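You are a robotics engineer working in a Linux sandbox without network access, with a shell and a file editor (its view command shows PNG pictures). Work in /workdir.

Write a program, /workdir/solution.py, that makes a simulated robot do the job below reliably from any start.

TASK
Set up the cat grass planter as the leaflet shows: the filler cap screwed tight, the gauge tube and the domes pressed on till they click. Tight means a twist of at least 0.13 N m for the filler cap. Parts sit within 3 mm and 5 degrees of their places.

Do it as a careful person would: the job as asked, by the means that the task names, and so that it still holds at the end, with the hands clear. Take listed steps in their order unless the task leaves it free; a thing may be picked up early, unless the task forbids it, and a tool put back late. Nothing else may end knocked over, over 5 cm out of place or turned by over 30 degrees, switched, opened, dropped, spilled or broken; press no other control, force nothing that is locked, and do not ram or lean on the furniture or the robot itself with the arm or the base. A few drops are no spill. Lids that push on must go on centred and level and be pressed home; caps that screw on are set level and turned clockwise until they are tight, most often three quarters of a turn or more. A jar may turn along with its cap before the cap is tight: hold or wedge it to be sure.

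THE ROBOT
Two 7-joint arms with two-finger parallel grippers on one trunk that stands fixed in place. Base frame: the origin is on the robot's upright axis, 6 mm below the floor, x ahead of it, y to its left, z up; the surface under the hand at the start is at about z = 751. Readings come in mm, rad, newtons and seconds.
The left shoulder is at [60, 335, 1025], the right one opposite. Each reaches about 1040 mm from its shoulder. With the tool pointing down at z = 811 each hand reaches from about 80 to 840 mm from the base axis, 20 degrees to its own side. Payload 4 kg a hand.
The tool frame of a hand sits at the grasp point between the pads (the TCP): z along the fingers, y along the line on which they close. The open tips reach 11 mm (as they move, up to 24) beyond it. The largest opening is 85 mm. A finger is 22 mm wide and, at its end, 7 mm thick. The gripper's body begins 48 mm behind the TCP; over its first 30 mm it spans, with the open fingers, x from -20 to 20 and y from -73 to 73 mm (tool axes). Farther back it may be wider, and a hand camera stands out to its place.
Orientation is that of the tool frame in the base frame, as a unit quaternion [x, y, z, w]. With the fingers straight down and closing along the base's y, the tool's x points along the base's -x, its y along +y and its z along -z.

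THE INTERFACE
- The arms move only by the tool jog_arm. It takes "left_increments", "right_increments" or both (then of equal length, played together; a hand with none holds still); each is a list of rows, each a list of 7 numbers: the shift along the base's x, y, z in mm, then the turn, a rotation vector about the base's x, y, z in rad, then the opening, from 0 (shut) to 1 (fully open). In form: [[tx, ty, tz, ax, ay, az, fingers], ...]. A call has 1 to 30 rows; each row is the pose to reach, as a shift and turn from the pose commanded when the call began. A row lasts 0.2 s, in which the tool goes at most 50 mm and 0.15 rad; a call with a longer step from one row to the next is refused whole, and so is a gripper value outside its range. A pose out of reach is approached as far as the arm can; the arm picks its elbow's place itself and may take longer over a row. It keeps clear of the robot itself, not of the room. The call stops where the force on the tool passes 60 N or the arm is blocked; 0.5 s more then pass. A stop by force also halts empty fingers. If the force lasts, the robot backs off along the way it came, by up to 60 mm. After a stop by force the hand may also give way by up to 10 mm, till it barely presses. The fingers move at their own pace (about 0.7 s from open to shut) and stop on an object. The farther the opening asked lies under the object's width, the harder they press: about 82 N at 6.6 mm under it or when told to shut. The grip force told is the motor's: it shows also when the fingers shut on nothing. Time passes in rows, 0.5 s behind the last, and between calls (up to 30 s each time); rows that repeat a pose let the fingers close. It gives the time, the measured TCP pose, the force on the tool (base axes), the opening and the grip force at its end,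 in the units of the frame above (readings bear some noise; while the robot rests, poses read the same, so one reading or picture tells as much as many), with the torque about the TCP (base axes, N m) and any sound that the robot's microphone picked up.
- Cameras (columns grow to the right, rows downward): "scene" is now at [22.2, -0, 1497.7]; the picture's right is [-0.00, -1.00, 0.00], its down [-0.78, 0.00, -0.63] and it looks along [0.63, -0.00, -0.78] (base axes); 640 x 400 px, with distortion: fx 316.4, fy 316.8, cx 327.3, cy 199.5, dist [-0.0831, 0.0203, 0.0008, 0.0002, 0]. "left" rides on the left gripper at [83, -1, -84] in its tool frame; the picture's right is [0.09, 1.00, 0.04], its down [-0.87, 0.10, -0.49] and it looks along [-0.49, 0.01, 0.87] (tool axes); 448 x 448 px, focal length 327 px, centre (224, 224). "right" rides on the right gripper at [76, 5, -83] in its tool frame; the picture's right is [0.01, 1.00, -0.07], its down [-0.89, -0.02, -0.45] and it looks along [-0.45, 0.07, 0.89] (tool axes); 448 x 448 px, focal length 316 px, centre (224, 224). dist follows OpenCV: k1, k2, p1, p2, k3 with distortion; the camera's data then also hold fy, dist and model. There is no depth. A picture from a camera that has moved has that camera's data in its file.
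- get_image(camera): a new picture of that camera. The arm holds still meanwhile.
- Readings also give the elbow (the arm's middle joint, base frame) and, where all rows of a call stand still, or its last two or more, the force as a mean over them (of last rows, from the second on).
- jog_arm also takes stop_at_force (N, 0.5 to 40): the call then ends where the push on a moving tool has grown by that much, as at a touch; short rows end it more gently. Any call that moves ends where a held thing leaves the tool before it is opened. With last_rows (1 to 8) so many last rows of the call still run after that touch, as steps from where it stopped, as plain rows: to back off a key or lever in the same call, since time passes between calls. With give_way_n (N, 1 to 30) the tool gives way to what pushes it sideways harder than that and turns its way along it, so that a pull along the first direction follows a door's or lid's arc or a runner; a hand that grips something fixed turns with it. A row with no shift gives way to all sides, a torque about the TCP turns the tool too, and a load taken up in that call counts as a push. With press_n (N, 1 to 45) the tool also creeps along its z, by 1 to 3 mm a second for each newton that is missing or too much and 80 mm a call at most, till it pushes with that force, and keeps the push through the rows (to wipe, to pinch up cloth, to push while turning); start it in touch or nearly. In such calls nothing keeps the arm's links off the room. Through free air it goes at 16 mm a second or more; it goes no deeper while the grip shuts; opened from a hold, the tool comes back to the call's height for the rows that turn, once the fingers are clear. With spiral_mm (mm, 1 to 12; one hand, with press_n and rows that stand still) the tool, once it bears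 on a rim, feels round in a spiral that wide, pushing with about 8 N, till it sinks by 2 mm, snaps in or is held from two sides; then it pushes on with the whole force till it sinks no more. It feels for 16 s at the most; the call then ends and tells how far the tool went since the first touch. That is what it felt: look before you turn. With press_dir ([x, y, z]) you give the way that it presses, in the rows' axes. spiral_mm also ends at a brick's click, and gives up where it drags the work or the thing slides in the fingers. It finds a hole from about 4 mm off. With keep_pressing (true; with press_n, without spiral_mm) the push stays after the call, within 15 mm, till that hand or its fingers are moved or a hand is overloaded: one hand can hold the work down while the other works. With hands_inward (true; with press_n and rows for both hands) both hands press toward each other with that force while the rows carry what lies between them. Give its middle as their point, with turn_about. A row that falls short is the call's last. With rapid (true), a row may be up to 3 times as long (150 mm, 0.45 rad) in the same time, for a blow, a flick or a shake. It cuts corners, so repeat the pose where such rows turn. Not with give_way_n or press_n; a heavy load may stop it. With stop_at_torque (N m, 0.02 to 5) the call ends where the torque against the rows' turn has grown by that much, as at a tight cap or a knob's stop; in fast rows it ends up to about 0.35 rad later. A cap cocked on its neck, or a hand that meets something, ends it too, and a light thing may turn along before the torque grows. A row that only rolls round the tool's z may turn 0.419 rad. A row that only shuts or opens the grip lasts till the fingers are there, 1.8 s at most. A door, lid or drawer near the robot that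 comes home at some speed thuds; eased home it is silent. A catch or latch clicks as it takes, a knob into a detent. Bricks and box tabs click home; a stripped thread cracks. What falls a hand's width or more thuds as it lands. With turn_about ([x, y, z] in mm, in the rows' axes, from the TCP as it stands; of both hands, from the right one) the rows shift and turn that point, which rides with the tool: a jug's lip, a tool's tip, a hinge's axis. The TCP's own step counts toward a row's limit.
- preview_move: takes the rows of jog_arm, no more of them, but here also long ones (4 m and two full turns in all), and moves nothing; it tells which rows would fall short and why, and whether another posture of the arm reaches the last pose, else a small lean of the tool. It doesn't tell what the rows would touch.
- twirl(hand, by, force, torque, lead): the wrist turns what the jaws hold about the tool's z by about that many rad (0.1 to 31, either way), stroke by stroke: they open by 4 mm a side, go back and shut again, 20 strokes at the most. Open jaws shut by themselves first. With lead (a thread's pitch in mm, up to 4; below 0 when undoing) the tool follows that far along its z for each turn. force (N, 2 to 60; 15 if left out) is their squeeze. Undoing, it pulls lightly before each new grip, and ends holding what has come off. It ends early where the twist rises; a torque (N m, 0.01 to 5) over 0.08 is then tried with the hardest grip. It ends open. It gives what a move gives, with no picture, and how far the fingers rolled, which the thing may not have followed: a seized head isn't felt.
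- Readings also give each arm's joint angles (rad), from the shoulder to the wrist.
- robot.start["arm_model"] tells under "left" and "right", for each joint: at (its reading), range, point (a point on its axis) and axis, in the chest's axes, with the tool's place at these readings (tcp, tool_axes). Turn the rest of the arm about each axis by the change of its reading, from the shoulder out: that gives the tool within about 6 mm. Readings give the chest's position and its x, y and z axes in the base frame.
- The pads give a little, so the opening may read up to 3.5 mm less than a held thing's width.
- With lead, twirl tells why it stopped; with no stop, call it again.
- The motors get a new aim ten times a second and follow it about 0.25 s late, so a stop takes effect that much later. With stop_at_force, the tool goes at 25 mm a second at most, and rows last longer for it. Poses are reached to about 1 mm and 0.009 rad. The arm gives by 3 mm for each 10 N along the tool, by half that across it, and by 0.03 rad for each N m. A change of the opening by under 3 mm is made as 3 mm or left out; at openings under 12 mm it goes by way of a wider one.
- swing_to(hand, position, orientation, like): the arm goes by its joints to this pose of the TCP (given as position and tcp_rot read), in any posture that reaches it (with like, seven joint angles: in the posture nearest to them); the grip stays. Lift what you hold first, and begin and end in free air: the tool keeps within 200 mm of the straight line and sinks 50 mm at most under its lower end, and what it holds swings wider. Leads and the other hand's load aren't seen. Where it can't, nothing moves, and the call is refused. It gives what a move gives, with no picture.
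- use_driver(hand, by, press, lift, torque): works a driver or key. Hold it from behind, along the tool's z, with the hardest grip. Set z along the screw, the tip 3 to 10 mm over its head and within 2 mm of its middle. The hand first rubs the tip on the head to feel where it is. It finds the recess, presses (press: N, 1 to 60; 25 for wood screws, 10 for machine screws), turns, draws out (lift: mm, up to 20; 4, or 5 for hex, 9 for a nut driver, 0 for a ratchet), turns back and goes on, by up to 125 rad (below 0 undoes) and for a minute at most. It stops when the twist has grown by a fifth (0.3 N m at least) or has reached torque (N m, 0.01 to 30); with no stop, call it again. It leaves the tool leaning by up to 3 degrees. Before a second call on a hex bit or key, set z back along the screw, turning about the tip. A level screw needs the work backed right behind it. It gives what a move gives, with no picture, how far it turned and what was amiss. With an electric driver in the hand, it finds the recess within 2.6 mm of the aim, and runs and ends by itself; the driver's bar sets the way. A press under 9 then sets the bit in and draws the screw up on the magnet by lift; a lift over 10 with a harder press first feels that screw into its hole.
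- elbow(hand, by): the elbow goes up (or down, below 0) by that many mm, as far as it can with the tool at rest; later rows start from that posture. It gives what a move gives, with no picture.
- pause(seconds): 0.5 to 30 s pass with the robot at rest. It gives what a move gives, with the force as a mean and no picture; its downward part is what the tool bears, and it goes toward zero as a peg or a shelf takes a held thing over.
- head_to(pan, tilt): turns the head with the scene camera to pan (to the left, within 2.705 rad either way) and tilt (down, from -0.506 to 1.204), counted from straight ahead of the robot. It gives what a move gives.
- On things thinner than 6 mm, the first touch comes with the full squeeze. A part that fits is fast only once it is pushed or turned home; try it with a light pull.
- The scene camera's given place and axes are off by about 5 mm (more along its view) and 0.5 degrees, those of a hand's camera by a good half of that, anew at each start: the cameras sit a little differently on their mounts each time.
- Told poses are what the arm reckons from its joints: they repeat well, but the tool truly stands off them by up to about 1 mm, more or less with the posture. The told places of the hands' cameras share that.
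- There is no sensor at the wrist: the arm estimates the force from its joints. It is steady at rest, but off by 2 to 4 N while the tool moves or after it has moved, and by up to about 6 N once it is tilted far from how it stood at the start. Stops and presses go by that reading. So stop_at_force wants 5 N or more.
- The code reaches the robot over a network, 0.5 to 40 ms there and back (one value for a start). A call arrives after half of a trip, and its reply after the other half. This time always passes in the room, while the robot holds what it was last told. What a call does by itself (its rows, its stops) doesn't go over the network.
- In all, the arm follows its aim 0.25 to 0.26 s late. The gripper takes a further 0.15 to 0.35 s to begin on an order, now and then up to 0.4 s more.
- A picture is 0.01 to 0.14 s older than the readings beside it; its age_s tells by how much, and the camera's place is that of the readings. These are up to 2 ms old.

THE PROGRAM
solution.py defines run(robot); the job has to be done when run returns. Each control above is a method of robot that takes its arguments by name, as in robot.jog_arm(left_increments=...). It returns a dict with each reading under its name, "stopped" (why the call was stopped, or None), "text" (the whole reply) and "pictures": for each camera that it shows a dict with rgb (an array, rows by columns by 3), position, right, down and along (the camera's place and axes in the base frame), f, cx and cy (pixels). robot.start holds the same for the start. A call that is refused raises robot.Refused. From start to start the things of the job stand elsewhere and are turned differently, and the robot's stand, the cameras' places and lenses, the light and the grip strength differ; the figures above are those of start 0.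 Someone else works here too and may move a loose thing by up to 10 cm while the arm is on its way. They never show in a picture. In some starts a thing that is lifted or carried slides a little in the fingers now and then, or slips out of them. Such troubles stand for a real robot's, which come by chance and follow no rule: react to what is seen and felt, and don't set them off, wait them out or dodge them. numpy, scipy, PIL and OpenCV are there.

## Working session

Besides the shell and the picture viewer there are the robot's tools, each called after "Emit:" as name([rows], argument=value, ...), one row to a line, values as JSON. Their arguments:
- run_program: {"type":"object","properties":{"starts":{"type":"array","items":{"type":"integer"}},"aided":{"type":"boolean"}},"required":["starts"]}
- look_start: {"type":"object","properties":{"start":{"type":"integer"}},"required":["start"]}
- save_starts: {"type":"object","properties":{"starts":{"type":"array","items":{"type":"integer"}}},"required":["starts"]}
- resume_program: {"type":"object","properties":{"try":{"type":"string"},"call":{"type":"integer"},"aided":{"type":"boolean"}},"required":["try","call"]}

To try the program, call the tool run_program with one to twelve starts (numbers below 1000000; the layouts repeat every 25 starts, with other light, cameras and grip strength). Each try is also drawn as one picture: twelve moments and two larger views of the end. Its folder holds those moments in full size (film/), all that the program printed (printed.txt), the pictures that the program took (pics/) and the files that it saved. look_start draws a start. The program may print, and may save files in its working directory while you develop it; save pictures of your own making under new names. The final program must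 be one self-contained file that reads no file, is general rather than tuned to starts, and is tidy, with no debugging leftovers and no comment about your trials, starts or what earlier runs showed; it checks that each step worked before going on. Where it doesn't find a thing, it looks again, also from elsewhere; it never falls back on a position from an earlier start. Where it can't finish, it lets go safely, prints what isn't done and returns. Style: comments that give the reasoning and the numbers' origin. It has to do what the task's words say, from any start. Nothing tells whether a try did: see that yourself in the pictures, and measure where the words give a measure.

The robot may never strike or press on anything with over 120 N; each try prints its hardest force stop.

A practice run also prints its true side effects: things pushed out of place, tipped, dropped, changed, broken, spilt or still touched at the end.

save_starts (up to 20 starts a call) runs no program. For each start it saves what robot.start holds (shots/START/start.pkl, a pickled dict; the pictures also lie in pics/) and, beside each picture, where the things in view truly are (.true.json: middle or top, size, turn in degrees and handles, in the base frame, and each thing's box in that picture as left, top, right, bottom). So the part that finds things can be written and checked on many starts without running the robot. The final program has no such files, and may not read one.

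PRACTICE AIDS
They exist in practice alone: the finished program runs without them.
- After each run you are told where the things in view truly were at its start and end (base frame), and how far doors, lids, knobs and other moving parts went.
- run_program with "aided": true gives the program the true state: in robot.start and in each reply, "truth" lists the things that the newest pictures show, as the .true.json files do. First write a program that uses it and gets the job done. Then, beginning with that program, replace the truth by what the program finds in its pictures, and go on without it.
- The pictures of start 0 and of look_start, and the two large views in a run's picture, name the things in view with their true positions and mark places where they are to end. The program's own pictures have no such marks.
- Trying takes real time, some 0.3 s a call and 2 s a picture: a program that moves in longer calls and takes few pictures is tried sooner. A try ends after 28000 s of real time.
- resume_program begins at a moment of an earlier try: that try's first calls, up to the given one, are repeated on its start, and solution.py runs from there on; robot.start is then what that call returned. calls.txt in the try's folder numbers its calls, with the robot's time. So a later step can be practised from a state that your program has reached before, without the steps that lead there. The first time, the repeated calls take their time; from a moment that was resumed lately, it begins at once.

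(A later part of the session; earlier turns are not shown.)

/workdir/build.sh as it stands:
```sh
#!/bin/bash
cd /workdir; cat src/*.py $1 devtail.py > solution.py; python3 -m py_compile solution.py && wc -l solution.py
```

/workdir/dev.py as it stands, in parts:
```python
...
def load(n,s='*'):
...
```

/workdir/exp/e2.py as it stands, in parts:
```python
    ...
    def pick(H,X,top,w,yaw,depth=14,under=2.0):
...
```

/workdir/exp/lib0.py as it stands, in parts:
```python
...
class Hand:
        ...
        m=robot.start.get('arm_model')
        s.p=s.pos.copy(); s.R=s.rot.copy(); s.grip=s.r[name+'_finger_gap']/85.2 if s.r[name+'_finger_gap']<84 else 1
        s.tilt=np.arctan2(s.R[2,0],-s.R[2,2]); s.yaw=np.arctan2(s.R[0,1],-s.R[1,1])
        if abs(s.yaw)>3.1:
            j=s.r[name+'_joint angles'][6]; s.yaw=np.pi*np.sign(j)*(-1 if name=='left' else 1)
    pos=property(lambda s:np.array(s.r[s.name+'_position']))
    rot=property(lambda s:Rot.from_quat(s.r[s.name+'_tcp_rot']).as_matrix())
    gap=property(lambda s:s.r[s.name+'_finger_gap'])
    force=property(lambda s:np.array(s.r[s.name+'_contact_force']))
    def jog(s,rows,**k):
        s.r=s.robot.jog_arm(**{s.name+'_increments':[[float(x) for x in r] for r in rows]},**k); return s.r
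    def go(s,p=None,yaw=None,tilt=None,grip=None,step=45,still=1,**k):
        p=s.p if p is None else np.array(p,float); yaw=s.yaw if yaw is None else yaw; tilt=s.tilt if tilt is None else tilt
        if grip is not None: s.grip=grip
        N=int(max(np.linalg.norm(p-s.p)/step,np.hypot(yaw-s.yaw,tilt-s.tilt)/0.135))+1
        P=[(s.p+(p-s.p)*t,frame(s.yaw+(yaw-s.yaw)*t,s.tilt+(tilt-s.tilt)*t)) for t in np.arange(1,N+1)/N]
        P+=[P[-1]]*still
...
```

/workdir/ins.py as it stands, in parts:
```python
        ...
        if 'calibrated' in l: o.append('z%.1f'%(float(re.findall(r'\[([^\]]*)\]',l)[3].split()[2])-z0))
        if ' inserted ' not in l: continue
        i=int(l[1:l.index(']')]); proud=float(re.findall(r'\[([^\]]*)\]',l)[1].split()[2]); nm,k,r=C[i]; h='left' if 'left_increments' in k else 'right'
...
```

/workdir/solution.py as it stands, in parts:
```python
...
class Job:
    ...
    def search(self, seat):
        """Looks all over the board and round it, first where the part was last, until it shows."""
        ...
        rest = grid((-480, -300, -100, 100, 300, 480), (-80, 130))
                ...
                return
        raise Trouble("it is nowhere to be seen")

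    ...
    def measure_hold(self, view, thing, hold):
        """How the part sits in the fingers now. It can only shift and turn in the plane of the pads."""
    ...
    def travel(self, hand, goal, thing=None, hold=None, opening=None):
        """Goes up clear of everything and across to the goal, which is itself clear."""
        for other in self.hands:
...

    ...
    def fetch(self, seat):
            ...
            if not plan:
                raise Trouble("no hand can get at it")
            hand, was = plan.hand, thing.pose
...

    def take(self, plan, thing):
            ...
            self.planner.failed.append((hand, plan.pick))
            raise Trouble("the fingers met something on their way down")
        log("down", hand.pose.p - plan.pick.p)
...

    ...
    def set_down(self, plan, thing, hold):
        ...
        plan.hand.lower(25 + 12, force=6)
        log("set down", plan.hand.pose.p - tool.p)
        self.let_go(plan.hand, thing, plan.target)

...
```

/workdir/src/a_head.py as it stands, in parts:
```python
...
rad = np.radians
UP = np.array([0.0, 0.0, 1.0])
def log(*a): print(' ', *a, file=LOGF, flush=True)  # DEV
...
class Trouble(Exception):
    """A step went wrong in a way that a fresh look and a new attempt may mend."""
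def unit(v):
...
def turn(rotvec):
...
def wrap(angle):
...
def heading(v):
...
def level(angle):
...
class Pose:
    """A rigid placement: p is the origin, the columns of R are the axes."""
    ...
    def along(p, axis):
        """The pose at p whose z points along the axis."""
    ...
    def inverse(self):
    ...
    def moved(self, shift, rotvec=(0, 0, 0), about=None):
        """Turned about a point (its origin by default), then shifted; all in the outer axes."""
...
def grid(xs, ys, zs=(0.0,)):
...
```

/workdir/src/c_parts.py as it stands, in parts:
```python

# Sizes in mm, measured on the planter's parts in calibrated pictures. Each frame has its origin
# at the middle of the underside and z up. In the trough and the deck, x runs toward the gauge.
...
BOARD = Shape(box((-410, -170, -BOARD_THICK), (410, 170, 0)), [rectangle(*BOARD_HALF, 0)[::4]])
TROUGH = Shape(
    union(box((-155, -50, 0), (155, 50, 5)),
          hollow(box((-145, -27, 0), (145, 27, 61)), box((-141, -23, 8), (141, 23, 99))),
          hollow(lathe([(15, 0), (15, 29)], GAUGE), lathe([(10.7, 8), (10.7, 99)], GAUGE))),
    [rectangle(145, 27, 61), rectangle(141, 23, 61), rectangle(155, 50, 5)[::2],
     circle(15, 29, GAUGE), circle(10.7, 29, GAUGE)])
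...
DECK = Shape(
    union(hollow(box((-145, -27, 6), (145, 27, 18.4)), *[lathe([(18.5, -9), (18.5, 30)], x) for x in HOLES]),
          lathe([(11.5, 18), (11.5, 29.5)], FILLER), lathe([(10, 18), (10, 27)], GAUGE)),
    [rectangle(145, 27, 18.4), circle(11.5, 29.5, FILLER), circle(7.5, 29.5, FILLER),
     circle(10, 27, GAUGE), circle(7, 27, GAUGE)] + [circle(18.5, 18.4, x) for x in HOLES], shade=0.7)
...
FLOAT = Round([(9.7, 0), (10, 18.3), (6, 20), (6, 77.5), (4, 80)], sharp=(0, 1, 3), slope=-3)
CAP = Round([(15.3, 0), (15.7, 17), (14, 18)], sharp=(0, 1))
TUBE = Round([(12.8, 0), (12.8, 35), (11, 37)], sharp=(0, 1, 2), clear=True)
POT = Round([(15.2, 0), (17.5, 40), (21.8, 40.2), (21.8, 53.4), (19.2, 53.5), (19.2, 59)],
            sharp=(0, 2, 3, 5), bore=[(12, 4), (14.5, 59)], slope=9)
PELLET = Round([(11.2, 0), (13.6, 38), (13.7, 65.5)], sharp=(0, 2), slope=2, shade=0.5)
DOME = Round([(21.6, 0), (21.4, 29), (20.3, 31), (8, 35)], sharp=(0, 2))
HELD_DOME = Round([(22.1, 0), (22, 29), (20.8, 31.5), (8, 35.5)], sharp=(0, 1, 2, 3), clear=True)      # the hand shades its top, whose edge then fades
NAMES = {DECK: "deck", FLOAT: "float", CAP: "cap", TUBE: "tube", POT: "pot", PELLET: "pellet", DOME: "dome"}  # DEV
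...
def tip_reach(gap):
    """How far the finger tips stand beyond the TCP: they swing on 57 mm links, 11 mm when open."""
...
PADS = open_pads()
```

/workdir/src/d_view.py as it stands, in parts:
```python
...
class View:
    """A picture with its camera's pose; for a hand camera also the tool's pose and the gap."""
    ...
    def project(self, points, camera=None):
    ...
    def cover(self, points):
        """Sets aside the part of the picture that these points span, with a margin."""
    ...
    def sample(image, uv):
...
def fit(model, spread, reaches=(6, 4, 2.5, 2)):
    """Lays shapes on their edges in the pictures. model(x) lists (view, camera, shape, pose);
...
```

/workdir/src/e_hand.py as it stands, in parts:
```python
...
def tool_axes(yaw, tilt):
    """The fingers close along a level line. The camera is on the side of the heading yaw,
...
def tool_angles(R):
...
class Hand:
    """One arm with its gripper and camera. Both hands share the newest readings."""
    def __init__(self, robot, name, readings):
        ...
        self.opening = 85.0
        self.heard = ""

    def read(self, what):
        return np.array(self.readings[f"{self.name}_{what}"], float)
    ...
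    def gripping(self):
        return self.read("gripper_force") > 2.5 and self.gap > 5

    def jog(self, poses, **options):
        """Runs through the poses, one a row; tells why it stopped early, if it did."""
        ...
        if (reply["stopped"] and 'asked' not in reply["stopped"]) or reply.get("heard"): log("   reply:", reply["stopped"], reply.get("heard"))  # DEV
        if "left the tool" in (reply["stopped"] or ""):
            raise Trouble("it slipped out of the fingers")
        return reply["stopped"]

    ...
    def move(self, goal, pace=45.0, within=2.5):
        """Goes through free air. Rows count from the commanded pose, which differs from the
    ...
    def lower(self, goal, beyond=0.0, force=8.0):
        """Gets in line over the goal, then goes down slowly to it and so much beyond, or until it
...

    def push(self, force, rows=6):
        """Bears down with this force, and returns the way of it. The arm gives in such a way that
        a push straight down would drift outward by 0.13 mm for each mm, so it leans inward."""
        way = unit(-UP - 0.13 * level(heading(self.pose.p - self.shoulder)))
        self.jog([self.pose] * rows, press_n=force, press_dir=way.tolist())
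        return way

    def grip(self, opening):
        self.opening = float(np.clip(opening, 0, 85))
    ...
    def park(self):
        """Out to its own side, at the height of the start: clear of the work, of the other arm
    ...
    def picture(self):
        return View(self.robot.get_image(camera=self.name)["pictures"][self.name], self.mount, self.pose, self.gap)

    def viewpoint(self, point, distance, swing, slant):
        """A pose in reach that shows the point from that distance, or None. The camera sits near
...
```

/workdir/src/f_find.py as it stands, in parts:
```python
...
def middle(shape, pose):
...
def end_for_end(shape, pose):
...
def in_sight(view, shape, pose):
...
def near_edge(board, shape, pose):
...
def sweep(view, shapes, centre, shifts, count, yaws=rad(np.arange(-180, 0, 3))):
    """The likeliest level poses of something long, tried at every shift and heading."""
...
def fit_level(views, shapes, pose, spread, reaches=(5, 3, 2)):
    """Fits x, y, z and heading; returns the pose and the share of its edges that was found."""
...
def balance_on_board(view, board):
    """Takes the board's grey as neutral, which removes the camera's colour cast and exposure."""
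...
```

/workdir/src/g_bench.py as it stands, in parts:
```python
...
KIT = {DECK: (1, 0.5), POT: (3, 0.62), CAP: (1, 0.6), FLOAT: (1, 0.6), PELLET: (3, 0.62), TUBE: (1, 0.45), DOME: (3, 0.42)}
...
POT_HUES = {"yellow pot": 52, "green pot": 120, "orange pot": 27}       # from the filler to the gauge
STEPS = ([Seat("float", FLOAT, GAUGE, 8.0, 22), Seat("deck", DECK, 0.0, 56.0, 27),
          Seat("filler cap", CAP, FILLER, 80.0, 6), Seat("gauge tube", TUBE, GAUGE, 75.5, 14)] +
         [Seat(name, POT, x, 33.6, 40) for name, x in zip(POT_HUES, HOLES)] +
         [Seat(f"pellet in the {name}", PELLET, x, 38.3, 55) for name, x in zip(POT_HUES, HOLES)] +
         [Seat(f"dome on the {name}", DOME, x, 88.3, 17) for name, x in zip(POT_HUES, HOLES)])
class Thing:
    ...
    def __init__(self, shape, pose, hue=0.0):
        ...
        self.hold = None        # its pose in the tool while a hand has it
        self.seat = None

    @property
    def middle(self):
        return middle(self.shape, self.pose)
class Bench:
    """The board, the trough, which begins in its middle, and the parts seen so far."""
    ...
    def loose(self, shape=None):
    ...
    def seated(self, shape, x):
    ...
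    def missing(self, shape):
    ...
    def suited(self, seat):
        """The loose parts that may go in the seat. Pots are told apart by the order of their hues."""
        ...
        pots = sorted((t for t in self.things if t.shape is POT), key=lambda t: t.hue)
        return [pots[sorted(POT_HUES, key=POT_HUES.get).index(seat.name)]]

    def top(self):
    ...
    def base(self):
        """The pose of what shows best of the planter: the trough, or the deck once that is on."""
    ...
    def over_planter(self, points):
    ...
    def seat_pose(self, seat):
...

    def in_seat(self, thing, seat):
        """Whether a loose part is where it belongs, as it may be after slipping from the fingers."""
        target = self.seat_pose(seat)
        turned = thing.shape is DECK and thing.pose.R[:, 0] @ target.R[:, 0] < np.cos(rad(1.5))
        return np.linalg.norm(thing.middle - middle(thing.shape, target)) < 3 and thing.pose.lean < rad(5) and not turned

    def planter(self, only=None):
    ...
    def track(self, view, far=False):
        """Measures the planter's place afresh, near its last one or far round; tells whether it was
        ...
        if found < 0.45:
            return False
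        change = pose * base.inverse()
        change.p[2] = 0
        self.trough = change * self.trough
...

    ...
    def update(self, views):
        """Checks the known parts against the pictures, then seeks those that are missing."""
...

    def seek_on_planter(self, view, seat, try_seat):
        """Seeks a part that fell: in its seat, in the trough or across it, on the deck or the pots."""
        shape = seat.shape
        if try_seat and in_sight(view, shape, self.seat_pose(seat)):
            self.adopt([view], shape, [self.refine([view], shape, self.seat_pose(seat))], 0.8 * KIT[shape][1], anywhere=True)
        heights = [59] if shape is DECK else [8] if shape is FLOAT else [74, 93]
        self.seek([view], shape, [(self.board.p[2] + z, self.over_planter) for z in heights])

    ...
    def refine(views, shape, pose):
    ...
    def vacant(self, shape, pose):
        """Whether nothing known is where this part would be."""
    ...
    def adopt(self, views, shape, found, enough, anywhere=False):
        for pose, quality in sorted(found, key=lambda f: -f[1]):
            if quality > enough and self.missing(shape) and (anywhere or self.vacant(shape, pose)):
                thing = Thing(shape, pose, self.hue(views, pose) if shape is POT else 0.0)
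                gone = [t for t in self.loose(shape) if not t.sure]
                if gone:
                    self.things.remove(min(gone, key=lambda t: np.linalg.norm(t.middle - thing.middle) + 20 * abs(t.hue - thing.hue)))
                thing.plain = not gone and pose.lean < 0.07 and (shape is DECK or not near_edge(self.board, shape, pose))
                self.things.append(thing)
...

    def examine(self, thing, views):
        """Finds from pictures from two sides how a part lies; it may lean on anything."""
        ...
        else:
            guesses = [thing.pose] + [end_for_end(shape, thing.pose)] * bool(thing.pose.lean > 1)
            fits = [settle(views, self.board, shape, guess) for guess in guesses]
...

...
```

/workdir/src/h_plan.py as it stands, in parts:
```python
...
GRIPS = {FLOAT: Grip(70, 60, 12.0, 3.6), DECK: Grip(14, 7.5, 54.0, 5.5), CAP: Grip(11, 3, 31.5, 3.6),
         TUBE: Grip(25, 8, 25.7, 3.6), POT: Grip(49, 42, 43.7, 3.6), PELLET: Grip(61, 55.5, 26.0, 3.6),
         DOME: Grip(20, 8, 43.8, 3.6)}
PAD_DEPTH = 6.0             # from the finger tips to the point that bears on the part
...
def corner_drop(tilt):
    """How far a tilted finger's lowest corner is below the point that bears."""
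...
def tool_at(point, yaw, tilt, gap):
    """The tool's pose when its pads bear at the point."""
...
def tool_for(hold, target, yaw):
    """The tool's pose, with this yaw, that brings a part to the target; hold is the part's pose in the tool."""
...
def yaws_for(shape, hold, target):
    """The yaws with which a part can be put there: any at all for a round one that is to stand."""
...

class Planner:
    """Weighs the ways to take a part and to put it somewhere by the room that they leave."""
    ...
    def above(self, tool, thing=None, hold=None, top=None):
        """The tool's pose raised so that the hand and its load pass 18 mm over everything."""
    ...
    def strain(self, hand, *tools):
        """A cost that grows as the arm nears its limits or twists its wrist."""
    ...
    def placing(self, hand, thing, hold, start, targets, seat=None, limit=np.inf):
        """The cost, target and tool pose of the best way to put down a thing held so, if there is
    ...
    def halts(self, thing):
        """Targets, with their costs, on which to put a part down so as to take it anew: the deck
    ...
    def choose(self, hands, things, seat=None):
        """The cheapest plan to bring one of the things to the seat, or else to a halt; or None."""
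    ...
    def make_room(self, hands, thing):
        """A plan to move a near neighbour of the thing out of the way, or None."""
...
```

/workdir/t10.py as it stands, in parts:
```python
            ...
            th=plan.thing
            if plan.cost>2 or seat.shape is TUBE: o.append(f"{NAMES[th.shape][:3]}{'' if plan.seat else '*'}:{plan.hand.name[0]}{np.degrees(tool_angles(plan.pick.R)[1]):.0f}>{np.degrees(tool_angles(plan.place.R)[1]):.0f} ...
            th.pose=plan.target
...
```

```bash
cd /workdir && cp src/i_job.py exp/i_job_old.py && cat > src/i_job.py <<'EOF'


# ---------------------------------------------------------------- the job

BOARD_Z = 755.0             # a first guess only: the table is at about 751, give or take 10
PITCH, THREAD = 3.0, 4 * np.pi      # the cap sinks 3 mm a turn and bottoms out after two turns


class Job:
    def __init__(self, robot):
        self.robot = robot
        self.troubles = (Trouble, robot.Refused)
        readings = dict(robot.start)
        self.hands = [Hand(robot, name, readings) for name in ("left", "right")]
        self.bench = self.planner = None
        self.screwed = 0.0

    # ---- getting about

    def travel(self, hand, goal, opening=None):
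        """Goes up clear of everything and across to the goal, which is itself clear."""
        for other in self.hands:
            if other is not hand:
                self.retire(other)
        self.rise(hand)
        if opening is not None and not hand.load:
            hand.opening = min(opening, 85.0)
        try:
            hand.move(goal, pace=30 if hand.load else 45)
        except Trouble:
            self.planner.failed.append((hand, goal))
            raise

    def rise(self, hand):
        clear = self.planner.above(hand.pose.moved(-UP * 500), hand.load, hand.load and hand.load.hold)
        if hand.pose.p[2] < clear.p[2] - 5:
            hand.move(Pose(clear.p, tool_axes(*tool_angles(clear.R))), pace=20, within=8)

    def retire(self, hand):
        self.rise(hand)
        hand.park()

    # ---- looking

    def look(self, hand):
        """A picture from the hand, which also shows how its load, if any, sits in the fingers."""
        view = hand.picture()
        balance_on_board(view, self.bench.board)
        if hand.load:
            measure_hold(view, hand.load)
            view.cover((view.tool * hand.load.hold)(hand.load.shape.edges[:, :3]))
        return view

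    def view_of(self, point, distance, swing=0.0, slant=0.0, hand=None):
        """Goes to look at a point, with the nearer hand unless one is named; a list of one picture or none."""
        for hand in [hand] if hand else sorted(self.hands, key=lambda h: np.linalg.norm(point - h.shoulder)):
            tool = hand.viewpoint(point, distance, swing, slant)
            if tool:
                self.travel(hand, tool, opening=85)
                return [self.look(hand)]
        return []

    def find_trough(self):
        """Finds the white trough and the board under it from the head, which looks round if need be."""
        centre, found = np.array([680, 0, BOARD_Z]), []
        shifts = grid(np.arange(-300, 301, 8), np.arange(-520, 521, 8))
        for pan in None, 0.35, -0.35:
            if pan:
                self.robot.head_to(pan=pan, tilt=0.85)
            view = View(self.robot.get_image(camera="scene")["pictures"]["scene"])
            white = view.sample(cv2.blur(view.rgb.min(-1), (15, 15)), view.project(centre + shifts + UP * 40)[None])[0]
            found += [fit_level([view], [TROUGH, BOARD], guess, [10, 10, 6, rad(3)], (4, 3, 2))
                      for guess in sweep(view, [TROUGH, BOARD], centre, shifts[white > np.median(white)], 6)]
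            pose, quality = max(found, key=lambda f: f[1])
            log("trough", pose.p, quality)
            if quality > 0.5:
                break
        return pose

    def set_up(self):
        """Each hand surveys its half of the board, and the trough from three sides."""
        for hand in self.hands:
            hand.park()
        self.bench = Bench(self.find_trough())
        self.planner = Planner(self.bench)
        survey, troughs = [], []
        for hand in self.hands:
            def views(*spots):
                return [view for x, y, z, *how in spots for view in self.view_of(self.bench.board([-hand.side * x, y, z]), *how, hand=hand)]
            wide = views((380, -60, 20, 380), (230, -60, 20, 380), (40, -55, 30, 380))
            close = views((100, 0, 50, 240, rad(60)), (100, 0, 50, 240, rad(-60)))
            hand.mount, trough = calibrate(wide + close, self.bench.trough)
            log("calibrated", hand.name, hand.mount.p, np.degrees(Rotation.from_matrix(hand.mount.R).as_rotvec()), trough.p)
            survey, troughs = survey + wide[::-1], troughs + [trough]
            self.bench.board = self.bench.trough = Pose(
                np.mean([t.p for t in troughs], 0), turn(UP * heading(sum(t.R[:, 0] for t in troughs))))
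        self.bench.update(survey)

    def sight_planter(self, hand):
        """Measures the planter's place from where the hand is, or else from higher up, and comes back."""
        view, here = self.look(hand), hand.pose
        if self.bench.track(view):
            return view
        for swing in 0, rad(50):
            for view in self.view_of(self.bench.base.p, 380, swing, hand=hand):
                if self.bench.track(view, far=True):
                    self.travel(hand, here)
                    return view
        raise Trouble("the planter isn't to be seen")

    def search(self, shape):
        """Looks for missing parts: round where they were last, then all over the board and beside it."""
        bench = self.bench
        last = [t.middle for t in bench.loose(shape) if not t.sure]
        spots = [(point, *how) for how in ((320, 0.0), (340, rad(70), rad(10))) for point in last]
        around = bench.board(grid((-480, -300, -100, 100, 300, 480), (-230, -60, 130)))
        spots += [(point, 380) for point in sorted(around, key=lambda p: np.linalg.norm(p - (last or [bench.board.p])[0]))]
        for spot in spots:
            for view in self.view_of(*spot) if bench.missing(shape) else ():
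                bench.update([view])
                bench.seek_on_planter(view, shape)

    def inspect(self, thing):
        self.bench.examine(thing, [view for swing in rad([55, -55]) for view in self.view_of(thing.middle, 310, swing, rad(12))])

    def find(self, seat):
        """The loose parts that may go in the seat, each with its pose known well enough to take it."""
        for _ in range(4):
            self.search(seat.shape)
            things = [t for t in self.bench.suited(seat) if t.sure]
            # What fell on the planter is in the way there, so it comes first.
            things = [t for t in things if self.bench.over_planter(t.middle)] or things
            for thing in things:
                if not thing.plain and not self.bench.seat_of(thing):
                    self.inspect(thing)
            if all(t.sure for t in things):
                break
        if not any(t.sure for t in things):
            raise Trouble("it is nowhere to be seen")
        return [t for t in things if t.sure]

    # ---- handling

    def take(self, plan, seat):
        """Goes to the part, plans again on a last look, and grips it.
        Returns the new plan, or None if the part isn't there any more."""
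        hand, thing, grip = plan.hand, plan.thing, GRIPS[plan.thing.shape]
        self.travel(hand, self.planner.above(plan.pick), opening=plan.opening + 20)
        self.bench.update([self.look(hand)])
        if not thing.sure:
            return None
        plan = self.planner.choose([hand], [thing], seat)
        if not plan:
            return None
        log("plan", hand.name, NAMES[thing.shape], f"{plan.cost:.1f}", bool(plan.seat), np.degrees(tool_angles(plan.pick.R)).round(), plan.opening, np.degrees(tool_angles(plan.place.R)).round(), "at", thing.middle, f"lean {np.degrees(thing.pose.lean):.0f} to {np.degrees(heading(thing.pose.axis)):.0f}")
        self.travel(hand, self.planner.above(plan.pick), opening=plan.opening)
        if abs(hand.gap - plan.opening) > 2:
            hand.grip(plan.opening)
        thing.plain, thing.views = False, []
        if hand.descend(plan.pick, 25) and hand.pose.p[2] > plan.pick.p[2] + 2.5:
            self.planner.failed.append((hand, plan.pick))
            raise Trouble("the fingers met something on their way down")
        hand.grip(grip.width - grip.squeeze)
        log("grip", hand.pose.p - plan.pick.p, hand.gap, hand.read("gripper_force"))
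        if not hand.gripping or hand.gap > grip.width + 4:
            self.planner.failed.append((hand, plan.pick))
            raise Trouble("the fingers didn't close on it")
        # The pads centre the part between them and square it up.
        hold = hand.pose.inverse() * thing.pose
        for column in (2, 0) if thing.shape is DECK else (2,):
            hold = hold.moved(0, np.cross(hold.R[:, column], unit(hold.R[:, column] * (1, 0, 1))), UP * 15)
        hand.load, thing.hold = thing, hold.moved(-hold.p * (0, 1, 0))
        return plan

    def let_go(self, hand, pose):
        thing, hand.load = hand.load, None
        thing.pose, thing.hold = pose, None
        hand.grip(hand.gap + 9)
        self.rise(hand)

    def set_down(self, hand, target, place):
        """Lowers the load until it rests on the board, and lets go."""
        thing = hand.load
        self.travel(hand, self.planner.above(place, thing, thing.hold))
        self.look(hand)
        tool = tool_for(thing.hold, target, tool_angles(place.R)[0])
        hand.move(self.planner.above(tool, thing, thing.hold), pace=15)
        hand.descend(tool, 25, beyond=12, force=6)
        log("set down", hand.pose.p - tool.p, f"lean {np.degrees(target.lean):.0f}")
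        if hand.pose.p[2] > tool.p[2] + 10:
            self.planner.failed += [(hand, place)] * 3
            raise Trouble("something is in the way where it was to be put")
        thing.plain = target.lean < 0.07
        self.let_go(hand, target)

    def set_aside(self, hand):
        """Puts the load where it is handy for a new grasp, or else back where it came from."""
        thing = hand.load
        targets = self.planner.halts(thing) + [(thing.pose, 0 if thing.shape is DECK else 12)]
        _, target, place = self.planner.placing(hand, thing, thing.hold, hand.pose, targets)
        if not place:
            raise Trouble("there is nowhere to put it")
        self.set_down(hand, target, place)

    def insert(self, hand, seat, tool):
        """Sets the load in its seat, and tells whether it went in. The trough is too light to feel
        about in, so a part that stays proud is lifted and aimed anew. The later aims stray a little
        along the camera's line of sight, in which the load's place is least certain."""
        bench, thing, shape = self.bench, hand.load, seat.shape
        yaw, blocked = tool_angles(tool.R)[0], 0
        for stray, slack in (0, 2.5), (0, 3), (1.2, 3.5), (-1.2, 4.5):
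            # The deck waits to one side, where it doesn't hide the trough.
            self.travel(hand, self.planner.above(tool, thing, thing.hold).moved(bench.trough.R @ [0, -70 * (shape is DECK), 0]))
            view = self.sight_planter(hand)
            if shape in (PELLET, DOME):
                bench.centre(view, bench.seated(POT, seat.x))
            target = bench.seat_pose(seat)
            yaw = yaws_for(shape, thing.hold, target)[0] if shape is DECK else yaw
            tool = tool_for(thing.hold, target, yaw).moved(stray * level(yaw))
            hand.move(self.planner.above(tool, thing, thing.hold), pace=15)
            hand.heard = ""
            touched = hand.descend(tool, seat.entry + 6, beyond=14)
            proud = hand.pose.p[2] - tool.p[2]
            log("inserted", hand.pose.p - tool.p, hand.read("contact_force"))
            if touched and proud < slack:
                thing.seat, thing.fast = seat, "snap" in hand.heard
                self.let_go(hand, target)
                return True
            # Upside down, the tube comes to rest on the float and a dome on its pellet, 13 and 15 mm proud.
            blocked += 10 < proud < 19
            if blocked == {TUBE: 1, DOME: 2}.get(shape):
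                thing.hold, thing.pose = end_for_end(shape, thing.hold), end_for_end(shape, thing.pose)
                break
        self.rise(hand)
        self.set_aside(hand)
        return False

    def secure(self):
        """Brings in whatever lies on its side at the board's edge, before it rolls off the table."""
        for thing in self.bench.loose():
            if thing.pose.lean > 1 and near_edge(self.bench.board, thing.shape, thing.pose):
                self.inspect(thing)
                plan = thing.sure and self.planner.choose(self.hands, [thing])
                plan = plan and self.take(plan, None)
                if plan:
                    self.set_down(plan.hand, plan.target, plan.place)

    def bring(self, seat):
        """Gets a part into the seat, after whatever turning over it needs."""
        for _ in range(12):
            things = self.find(seat)
            if self.bench.seat_of(things[0]):
                # It fell into a seat; only a touch can tell a pellet from the dark inside of a pot.
                thing = things[0]
                thing.seat = self.bench.seat_of(thing)
                thing.pose = self.bench.seat_pose(thing.seat)
                if thing.shape in (FLOAT, PELLET):
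                    self.rise(self.feel(thing))
            else:
                plan = self.planner.choose(self.hands, things, seat) or self.planner.make_room(self.hands, things[0])
                if not plan:
                    things[0].plain = False
                    raise Trouble("no hand can get at it")
                plan = self.take(plan, seat if plan.thing in things else None)
                if plan and not plan.seat:
                    self.set_down(plan.hand, plan.target, plan.place)
                elif plan and self.insert(plan.hand, seat, plan.place) and seat.shape in (FLOAT, DECK, POT, PELLET):
                    if not self.bench.centre(self.sight_planter(plan.hand), plan.thing):
                        plan.thing.seat, plan.thing.sure = None, False
            if self.bench.seated(seat.shape, seat.x):
                return
        raise Trouble("it won't go in")

    # ---- fastening

    def screw(self, thing):
        """Screws the cap on, stroke by stroke, pushing down so that the light trough can't turn along.
        It is tight when, at the thread's end, two nudges in a row meet a twist of more than 0.33 N m:
        well over the 0.13 asked, and over the 0.29 that a free cap can seem to take."""
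        grip = GRIPS[CAP]

        def tool(yaw, tilt):
            sunk = PITCH * min(self.screwed, THREAD) / (2 * np.pi)
            return tool_at(thing.pose(UP * (max(grip.height, grip.lowest + corner_drop(tilt)) - sunk)), yaw, tilt, grip.width)

        def twist(by):
            """Turns clockwise; tells whether the cap resisted."""
            here = hand.pose
            angles = [*np.linspace(0, by, min(int(by / 0.05) + 2, 28))[1:], by, by]
            stopped = hand.jog([here.moved(-UP * PITCH * a / (2 * np.pi), -UP * a, thing.pose.p) for a in angles], stop_at_torque=0.45)
            self.screwed += wrap(tool_angles(here.R)[0] - tool_angles(hand.pose.R)[0])
            log("twist", f"{np.degrees(by):.0f} {np.degrees(self.screwed):.0f}", bool(stopped), hand.read("torque")[2], hand.read("contact_force"), hand.gap, hand.read("gripper_force"))
            return bool(stopped) or hand.read("torque")[2] > 0.33

        options = []
        for hand, tilt, half in product(self.hands, rad([0, 10, 20, 30, 40]), rad([75, 60, 45, 30])):
            yaws = heading(thing.pose.p - hand.shoulder) + np.linspace(half, -half, 5)
            cost = self.planner.strain(hand, *[pose for yaw in yaws for pose in (tool(yaw, tilt), self.planner.above(tool(yaw, tilt)))])
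            options.append((cost + 2 * tilt - 1.5 * half, hand, tilt, yaws[0], 2 * half))
        _, hand, tilt, first, stroke = min(options, key=lambda option: option[0])
        log("screw", hand.name, np.degrees([tilt, first, stroke]))
        self.travel(hand, self.planner.above(tool(first, tilt)), opening=grip.width + 14)
        self.sight_planter(hand)
        hand.descend(tool(first, tilt), 20)
        resisted = 0
        while not thing.fast:
            hand.move(tool(first, tilt), pace=10)
            hand.grip(grip.width - 7)
            if abs(hand.gap - grip.width) > 3:
                thing.seat, thing.sure, self.screwed = None, False, 0.0
                raise Trouble("it isn't on its neck")
            hand.push(15)
            began = self.screwed
            for _ in range(10):
                left = stroke - (self.screwed - began)
                if left > 0.15 and resisted < 2:
                    resisted = resisted + 1 if twist(np.clip(THREAD - 0.15 - self.screwed, 0.2, left)) and self.screwed > THREAD - 0.1 else 0
            thing.fast = resisted == 2
            hand.push(1)
            hand.grip(grip.width + 14)
            if not thing.fast and not began + 0.3 < self.screwed < 2.2 * THREAD:
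                raise Trouble("it doesn't run down its thread")
        thing.pose = thing.pose.moved(-UP * PITCH * THREAD / (2 * np.pi))
        self.rise(hand)

    def feel(self, thing):
        """Checks by touch that a part's top is where its seat puts it. Returns the hand, still touching."""
        def tool(hand, tilt):
            top = thing.pose(UP * thing.shape.height)
            R = tool_axes(heading(top - hand.shoulder), tilt)
            return Pose(top - R @ [-7.5 * (tilt > 0), 0, tip_reach(0)], R)      # tilted tips bear on their rear edge

        def cost(option):
            hand, tilt = option
            parked = np.linalg.norm(hand.pose.p - thing.pose.p) > 250
            return self.planner.strain(hand, tool(*option), self.planner.above(tool(*option))) + 3 * tilt + parked

        hand, tilt = min(product(self.hands, rad([0, 10, 20, 30, 40])), key=cost)
        self.travel(hand, self.planner.above(tool(hand, tilt)), opening=0)
        self.sight_planter(hand)
        hand.descend(tool(hand, tilt), 8, beyond=12)
        high = hand.pose.p[2] - tool(hand, tilt).p[2]
        log("felt", hand.name, f"{np.degrees(tilt):.0f}", hand.pose.p - tool(hand, tilt).p)
        if high < -5:
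            self.bench.mirages.append((thing.shape, thing.middle))
        if not -5 < high < 3.5:
            thing.seat, thing.sure, thing.pose = None, high > 0, thing.pose.moved(UP * high)
            raise Trouble("it doesn't sit in its seat")
        return hand

    def press(self, thing):
        """Presses on the part's top with the shut finger tips till it clicks, which takes up to
        42 N as the arm reckons it. In a grip it would slide before that."""
        hand = self.feel(thing)
        hand.heard = ""
        for force, extra in (40, 0), (45, 3):
            if not thing.fast:
                way = hand.push(force, 15, extra)
                thing.fast = "snap" in hand.heard
                log("pressed", force, hand.read("contact_force"), hand.heard)
        hand.jog([hand.pose.moved(-way * d) for d in np.linspace(8, 48, 6)])
        self.rise(hand)
        if not thing.fast:
            raise Trouble("it didn't click")

    # ---- the steps

    def install(self, seat):
        if not self.bench.seated(seat.shape, seat.x):
            self.bring(seat)
        thing = self.bench.seated(seat.shape, seat.x)
        fasten = {CAP: self.screw, TUBE: self.press, DOME: self.press}.get(seat.shape)
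        if fasten and not thing.fast:
            fasten(thing)

    def free(self, hand):
        """Empties the hand without dropping anything, and takes it up clear of the work."""
        if hand.load and hand.gripping:
            try:
                self.rise(hand)
                self.set_aside(hand)
            except self.troubles:
                if hand.load and hand.gripping:
                    hand.lower(hand.pose.moved(-UP * 250))
        if hand.load:
            below = middle(hand.load.shape, hand.pose * hand.load.hold)
            hand.load.sure = False
            self.let_go(hand, Pose([*below[:2], self.bench.board.p[2]], self.bench.board.R))
        elif hand.gripping:
            hand.grip(hand.gap + 9)
        self.rise(hand)

    def attempt(self, name, step, *arguments):
        """Does a step, tidying up and beginning it afresh where it goes wrong; tells whether it got done."""
        for again in range(6):
            try:
                for hand in self.hands * bool(again and self.bench):
                    self.free(hand)
                step(*arguments)
                return True
            except self.troubles as trouble:
                print(f"{name}: {trouble}")
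                log("TROUBLE", name, trouble)
        return False

    def withdraw(self):
        for hand in self.hands:
            self.free(hand)
            hand.park()


def run(robot):
    job, steps = Job(robot), list(STEPS)
    if job.attempt("survey", job.set_up):
        job.attempt("parts at the edge", job.secure)
        while steps and (log("==", steps[0].name) or job.attempt(steps[0].name, job.install, steps[0])):
            steps.pop(0)
    job.attempt("withdrawing", job.withdraw)
    print("Not done: " + ", ".join(seat.name for seat in steps) if steps else "The planter is set up.")
EOF
python3 - <<'EOF'
import re
def sub(f,a,b,c=1):
    s=open(f).read(); assert s.count(a)>=1,(f,a); s=s.replace(a,b) if c==0 else s.replace(a,b,c); open(f,'w').write(s)
f='src/e_hand.py'
sub(f,'''        self.heard = ""

    def read''','''        self.load = None
        self.heard = ""

    def read''')
sub(f,'''        if "left the tool" in (reply["stopped"] or ""):
''','''        if self.load and ("left the tool" in (reply["stopped"] or "") or not self.gripping):
''')
sub(f,'''    def push(self, force, rows=6):
        """Bears down with this force, and returns the way of it.''','''    def descend(self, goal, pause, beyond=0.0, force=8.0):
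        """The same, but takes aim once more at this height over the goal."""
        return self.lower(goal.moved(UP * pause), 0, force) or self.lower(goal, beyond, force)

    def push(self, force, rows=6, extra=0.0):
        """Bears down with this force, and returns the way of it.''')
sub(f,'''        self.jog([self.pose] * rows, press_n=force, press_dir=way.tolist())
''','''        self.jog([self.pose] * rows, press_n=force, press_dir=way.tolist())
        if extra:
            self.jog([self.pose.moved(way * extra)] * 4)
''')
f='src/g_bench.py'
sub(f,'''        self.seat = None

''','''        self.seat = None
        self.fast = False       # screwed tight or clicked on

''')
sub(f,'''        return [pots[sorted(POT_HUES, key=POT_HUES.get).index(seat.name)]]
''','''        return [pots[sorted(POT_HUES, key=POT_HUES.get).index(seat.name)]] if len(pots) == 3 else []
''')
sub(f,'''    def in_seat(self, thing, seat):
        """Whether a loose part is where it belongs, as it may be after slipping from the fingers."""
        target = self.seat_pose(seat)
        turned = thing.shape is DECK and thing.pose.R[:, 0] @ target.R[:, 0] < np.cos(rad(1.5))
        return np.linalg.norm(thing.middle - middle(thing.shape, target)) < 3 and thing.pose.lean < rad(5) and not turned
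''','''    def free_seats(self, shape):
        return [seat for seat in STEPS if seat.shape is shape and not self.seated(shape, seat.x)]

    def seat_of(self, thing):
        """The seat in which a loose part rightly sits, as it may after slipping from the fingers; or None."""
        for seat in self.free_seats(thing.shape):
            target = self.seat_pose(seat)
            turned = thing.shape is DECK and thing.pose.R[:, 0] @ target.R[:, 0] < np.cos(rad(1.5))
            there = np.linalg.norm(thing.middle - middle(thing.shape, target)) < 3 and thing.pose.lean < rad(5)
            if there and not turned and thing in self.suited(seat):
                return seat
        return None
''')
sub(f,'''    def seek_on_planter(self, view, seat, try_seat):
        """Seeks a part that fell: in its seat, in the trough or across it, on the deck or the pots."""
        shape = seat.shape
        if try_seat and in_sight(view, shape, self.seat_pose(seat)):
            self.adopt([view], shape, [self.refine([view], shape, self.seat_pose(seat))], 0.8 * KIT[shape][1], anywhere=True)
''','''    def seek_on_planter(self, view, shape):
        """Seeks a part that fell: in a seat, in the trough or across it, on the deck or the pots."""
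        seats = [pose for pose in map(self.seat_pose, self.free_seats(shape)) if in_sight(view, shape, pose)]
        self.adopt([view], shape, [self.refine([view], shape, pose) for pose in seats], 0.8 * KIT[shape][1], anywhere=True)
''')
sub(f,'''                return False
        return not any(s is shape and np.linalg.norm(point - p) < 10 for s, p in self.mirages)
''','''                return False
        return True
''')
sub(f,'''            if quality > enough and self.missing(shape) and (anywhere or self.vacant(shape, pose)):
''','''            mirage = any(s is shape and np.linalg.norm(middle(shape, pose) - p) < 10 for s, p in self.mirages)
            if quality > enough and self.missing(shape) and not mirage and (anywhere or self.vacant(shape, pose)):
''')
sub(f,'''                    self.things.remove(min(gone, key=lambda t: np.linalg.norm(t.middle - thing.middle) + 20 * abs(t.hue - thing.hue)))
''','''                    old = min(gone, key=lambda t: np.linalg.norm(t.middle - thing.middle) + 20 * abs(t.hue - thing.hue))
                    self.things.remove(old)
                    # The tube's ends look alike, but rolling or being shifted doesn't swap them.
                    if shape is TUBE and old.pose.axis @ pose.axis < -0.7:
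                        thing.pose = end_for_end(shape, pose)
''')
sub(f,'''[end_for_end(shape, thing.pose)] * bool(thing.pose.lean > 1)''','''[end_for_end(shape, thing.pose)] * bool(thing.pose.lean > 1 and shape is not TUBE)''')
f='src/f_find.py'
open(f,'a').write('''

def calibrate(views, trough):
    """Finds how a hand's camera truly sits, from the pads and from the trough seen from several sides.
    Returns the camera's pose against its told one, and the trough's pose."""
    shifts = grid(*[np.arange(-7, 7.1, 0.7)] * 2, np.arange(-13.5, 14, 1.5))
    mount = Pose(shifts[sum(view.score(PADS, view.tool, -shifts @ view.told.R.T) for view in views).argmax()])
    for view in views:
        view.camera = view.told * mount
    shifts = grid(*[np.arange(-26, 27, 2)] * 2, (-8, 0, 8))
    turns = [trough.moved(0, UP * yaw) for yaw in rad([-2, -1, 0, 1, 2])]
    score = np.array([sum(view.score(TROUGH, pose, shifts, 1.5) for view in views[-3:]) for pose in turns])
    a, i = np.unravel_index(score.argmax(), score.shape)

    def unpack(x):
        return mount.moved(x[:3], x[3:6]), turns[a].moved(shifts[i] + x[6:9], UP * x[9])

    def model(x):
        sits, pose = unpack(x)
        return [(view, view.told * sits, *seen) for view in views for seen in ((PADS, view.tool), (TROUGH, pose))]
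    x, found = fit(model, [2, 2, 2] + [rad(0.35)] * 3 + [4, 4, 6, rad(1)], (7, 5, 4, 2.5, 2))
    log("calibration", np.round(found, 2))
    if np.mean(found[-5::2]) < 0.4:
        raise Trouble("the trough doesn't show where the head saw it")
    for view, camera, _, _ in model(x):
        view.camera = camera
    return unpack(x)
''')
f='src/h_plan.py'
sub(f,'''class Planner:''','''def measure_hold(view, thing):
    """Sees how the part sits in the fingers now. It can only shift and turn in the plane of the pads,
    and a long slide is believed only if it explains the picture much better than a short one."""
    pads = UP * (tip_reach(GRIPS[thing.shape].width) - PAD_DEPTH)
    shape, fits = HELD_DOME if thing.shape is DOME else thing.shape, []

    def slid(x):
        return thing.hold.moved([x[0], 0, x[1]], [0, x[2], 0], pads)
    for spread, reaches, doubt in ([1.2, 1, rad(1)], (7, 4, 2.5), 0), ([5, 5, rad(8)], (14, 9, 6, 4, 2.5), 0.2):
        x, (found,) = fit(lambda x: [(view, view.camera, shape, view.tool * slid(x))], spread, reaches)
        fits.append((found - doubt, slid(x)))
        log("hold", x[:2], f"{np.degrees(x[2]):.1f} q {found:.2f}")
    thing.hold = max(fits, key=lambda f: f[0])[1]


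class Planner:''')
EOF
./build.sh; grep -h -E "calibrated|trough \[" runs/018*/log.txt | cut -c1-220
```

```text
1664 solution.py
[3] trough [667.99  28.7  756.05] 0.8148490682671544
[13] calibrated left [-2.23  0.69 -0.61] [-0.01 -0.14 -0.19] [659.12  32.87 757.23] [0.91 0.99 0.45 0.9  0.85 0.93 0.69 0.96 0.86 0.9 ]
[24] calibrated right [0.17 0.06 7.49] [-0.14 -0.03  0.07] [659.95  33.32 758.97] [0.76 0.62 0.81 0.95 0.81 0.96 0.96 0.91 0.88 0.92]
[3] trough [691.75   8.02 754.18] 0.7428396621231418
[13] calibrated left [-3.86 -0.5  -1.3 ] [ 0.36 -0.01 -0.06] [700.46   4.07 756.31] [0.54 0.84 0.72 0.91 0.92 0.93 0.9  0.87 0.78 0.9 ]
[24] calibrated right [ 1.11 -0.11  2.34] [ 0.12 -0.08  0.11] [701.2    2.87 758.96] [0.67 0.8  0.75 0.89 0.76 0.83 0.89 0.83 0.63 0.86]
[3] trough [693.35   3.34 756.68] 0.7009174230536077
[13] calibrated left [ 0.84 -2.35  1.78] [-0.29  0.11 -0.31] [697.39   2.19 747.63] [0.69 0.78 0.92 0.98 0.88 0.97 0.94 0.93 0.93 0.97]
[24] calibrated right [-2.12 -0.53  4.38] [-0.07 -0.07 -0.07] [696.81   2.02 747.69] [0.91 0.79 0.68 0.96 0.82 0.93 0.88 0.9  0.92 0.91]
[3] trough [764.3  150.34 766.48] 0.7117465760063861
[13] calibrated left [-0.9   0.2   0.68] [-0.01 -0.05  0.3 ] [753.07 131.52 758.6 ] [0.93 0.94 0.96 0.9  0.86 0.92 0.81 0.86 0.74 0.79]
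[24] calibrated right [ 1.43 -1.75  0.69] [-0.1   0.02 -0.08] [753.07 132.47 758.62] [0.83 0.8  0.86 0.93 0.55 0.9  0.71 0.84 0.15 0.91]
[3] trough [712.93 133.72 765.34] 0.7029926919803104
[13] calibrated left [-1.84 -0.12  2.93] [-0.07 -0.1  -0.36] [699.96 144.08 761.84] [0.68 0.2  0.81 0.89 0.73 0.89 0.38 0.93 0.85 0.94]
[24] calibrated right [ 1.57 -1.36  2.25] [0.2  0.2  0.12] [700.6  144.08 761.82] [0.86 0.8  0.93 0.96 0.91 0.94 0.92 0.92 0.88 0.92]
[3] trough [718.57 148.72 754.51] 0.8026103707702005
[13] calibrated left [ 0.13 -2.1   2.61] [ 0.42  0.06 -0.08] [715.53 165.16 755.93] [0.94 0.96 0.73 0.92 0.79 0.93 0.86 0.94 0.9  0.88]
[24] calibrated right [-1.46  0.63 -1.97] [-0.22 -0.13 -0.02] [714.49 166.16 756.  ] [0.75 0.8  0.88 0.96 0.84 0.95 0.93 0.89 0.93 0.84]
```

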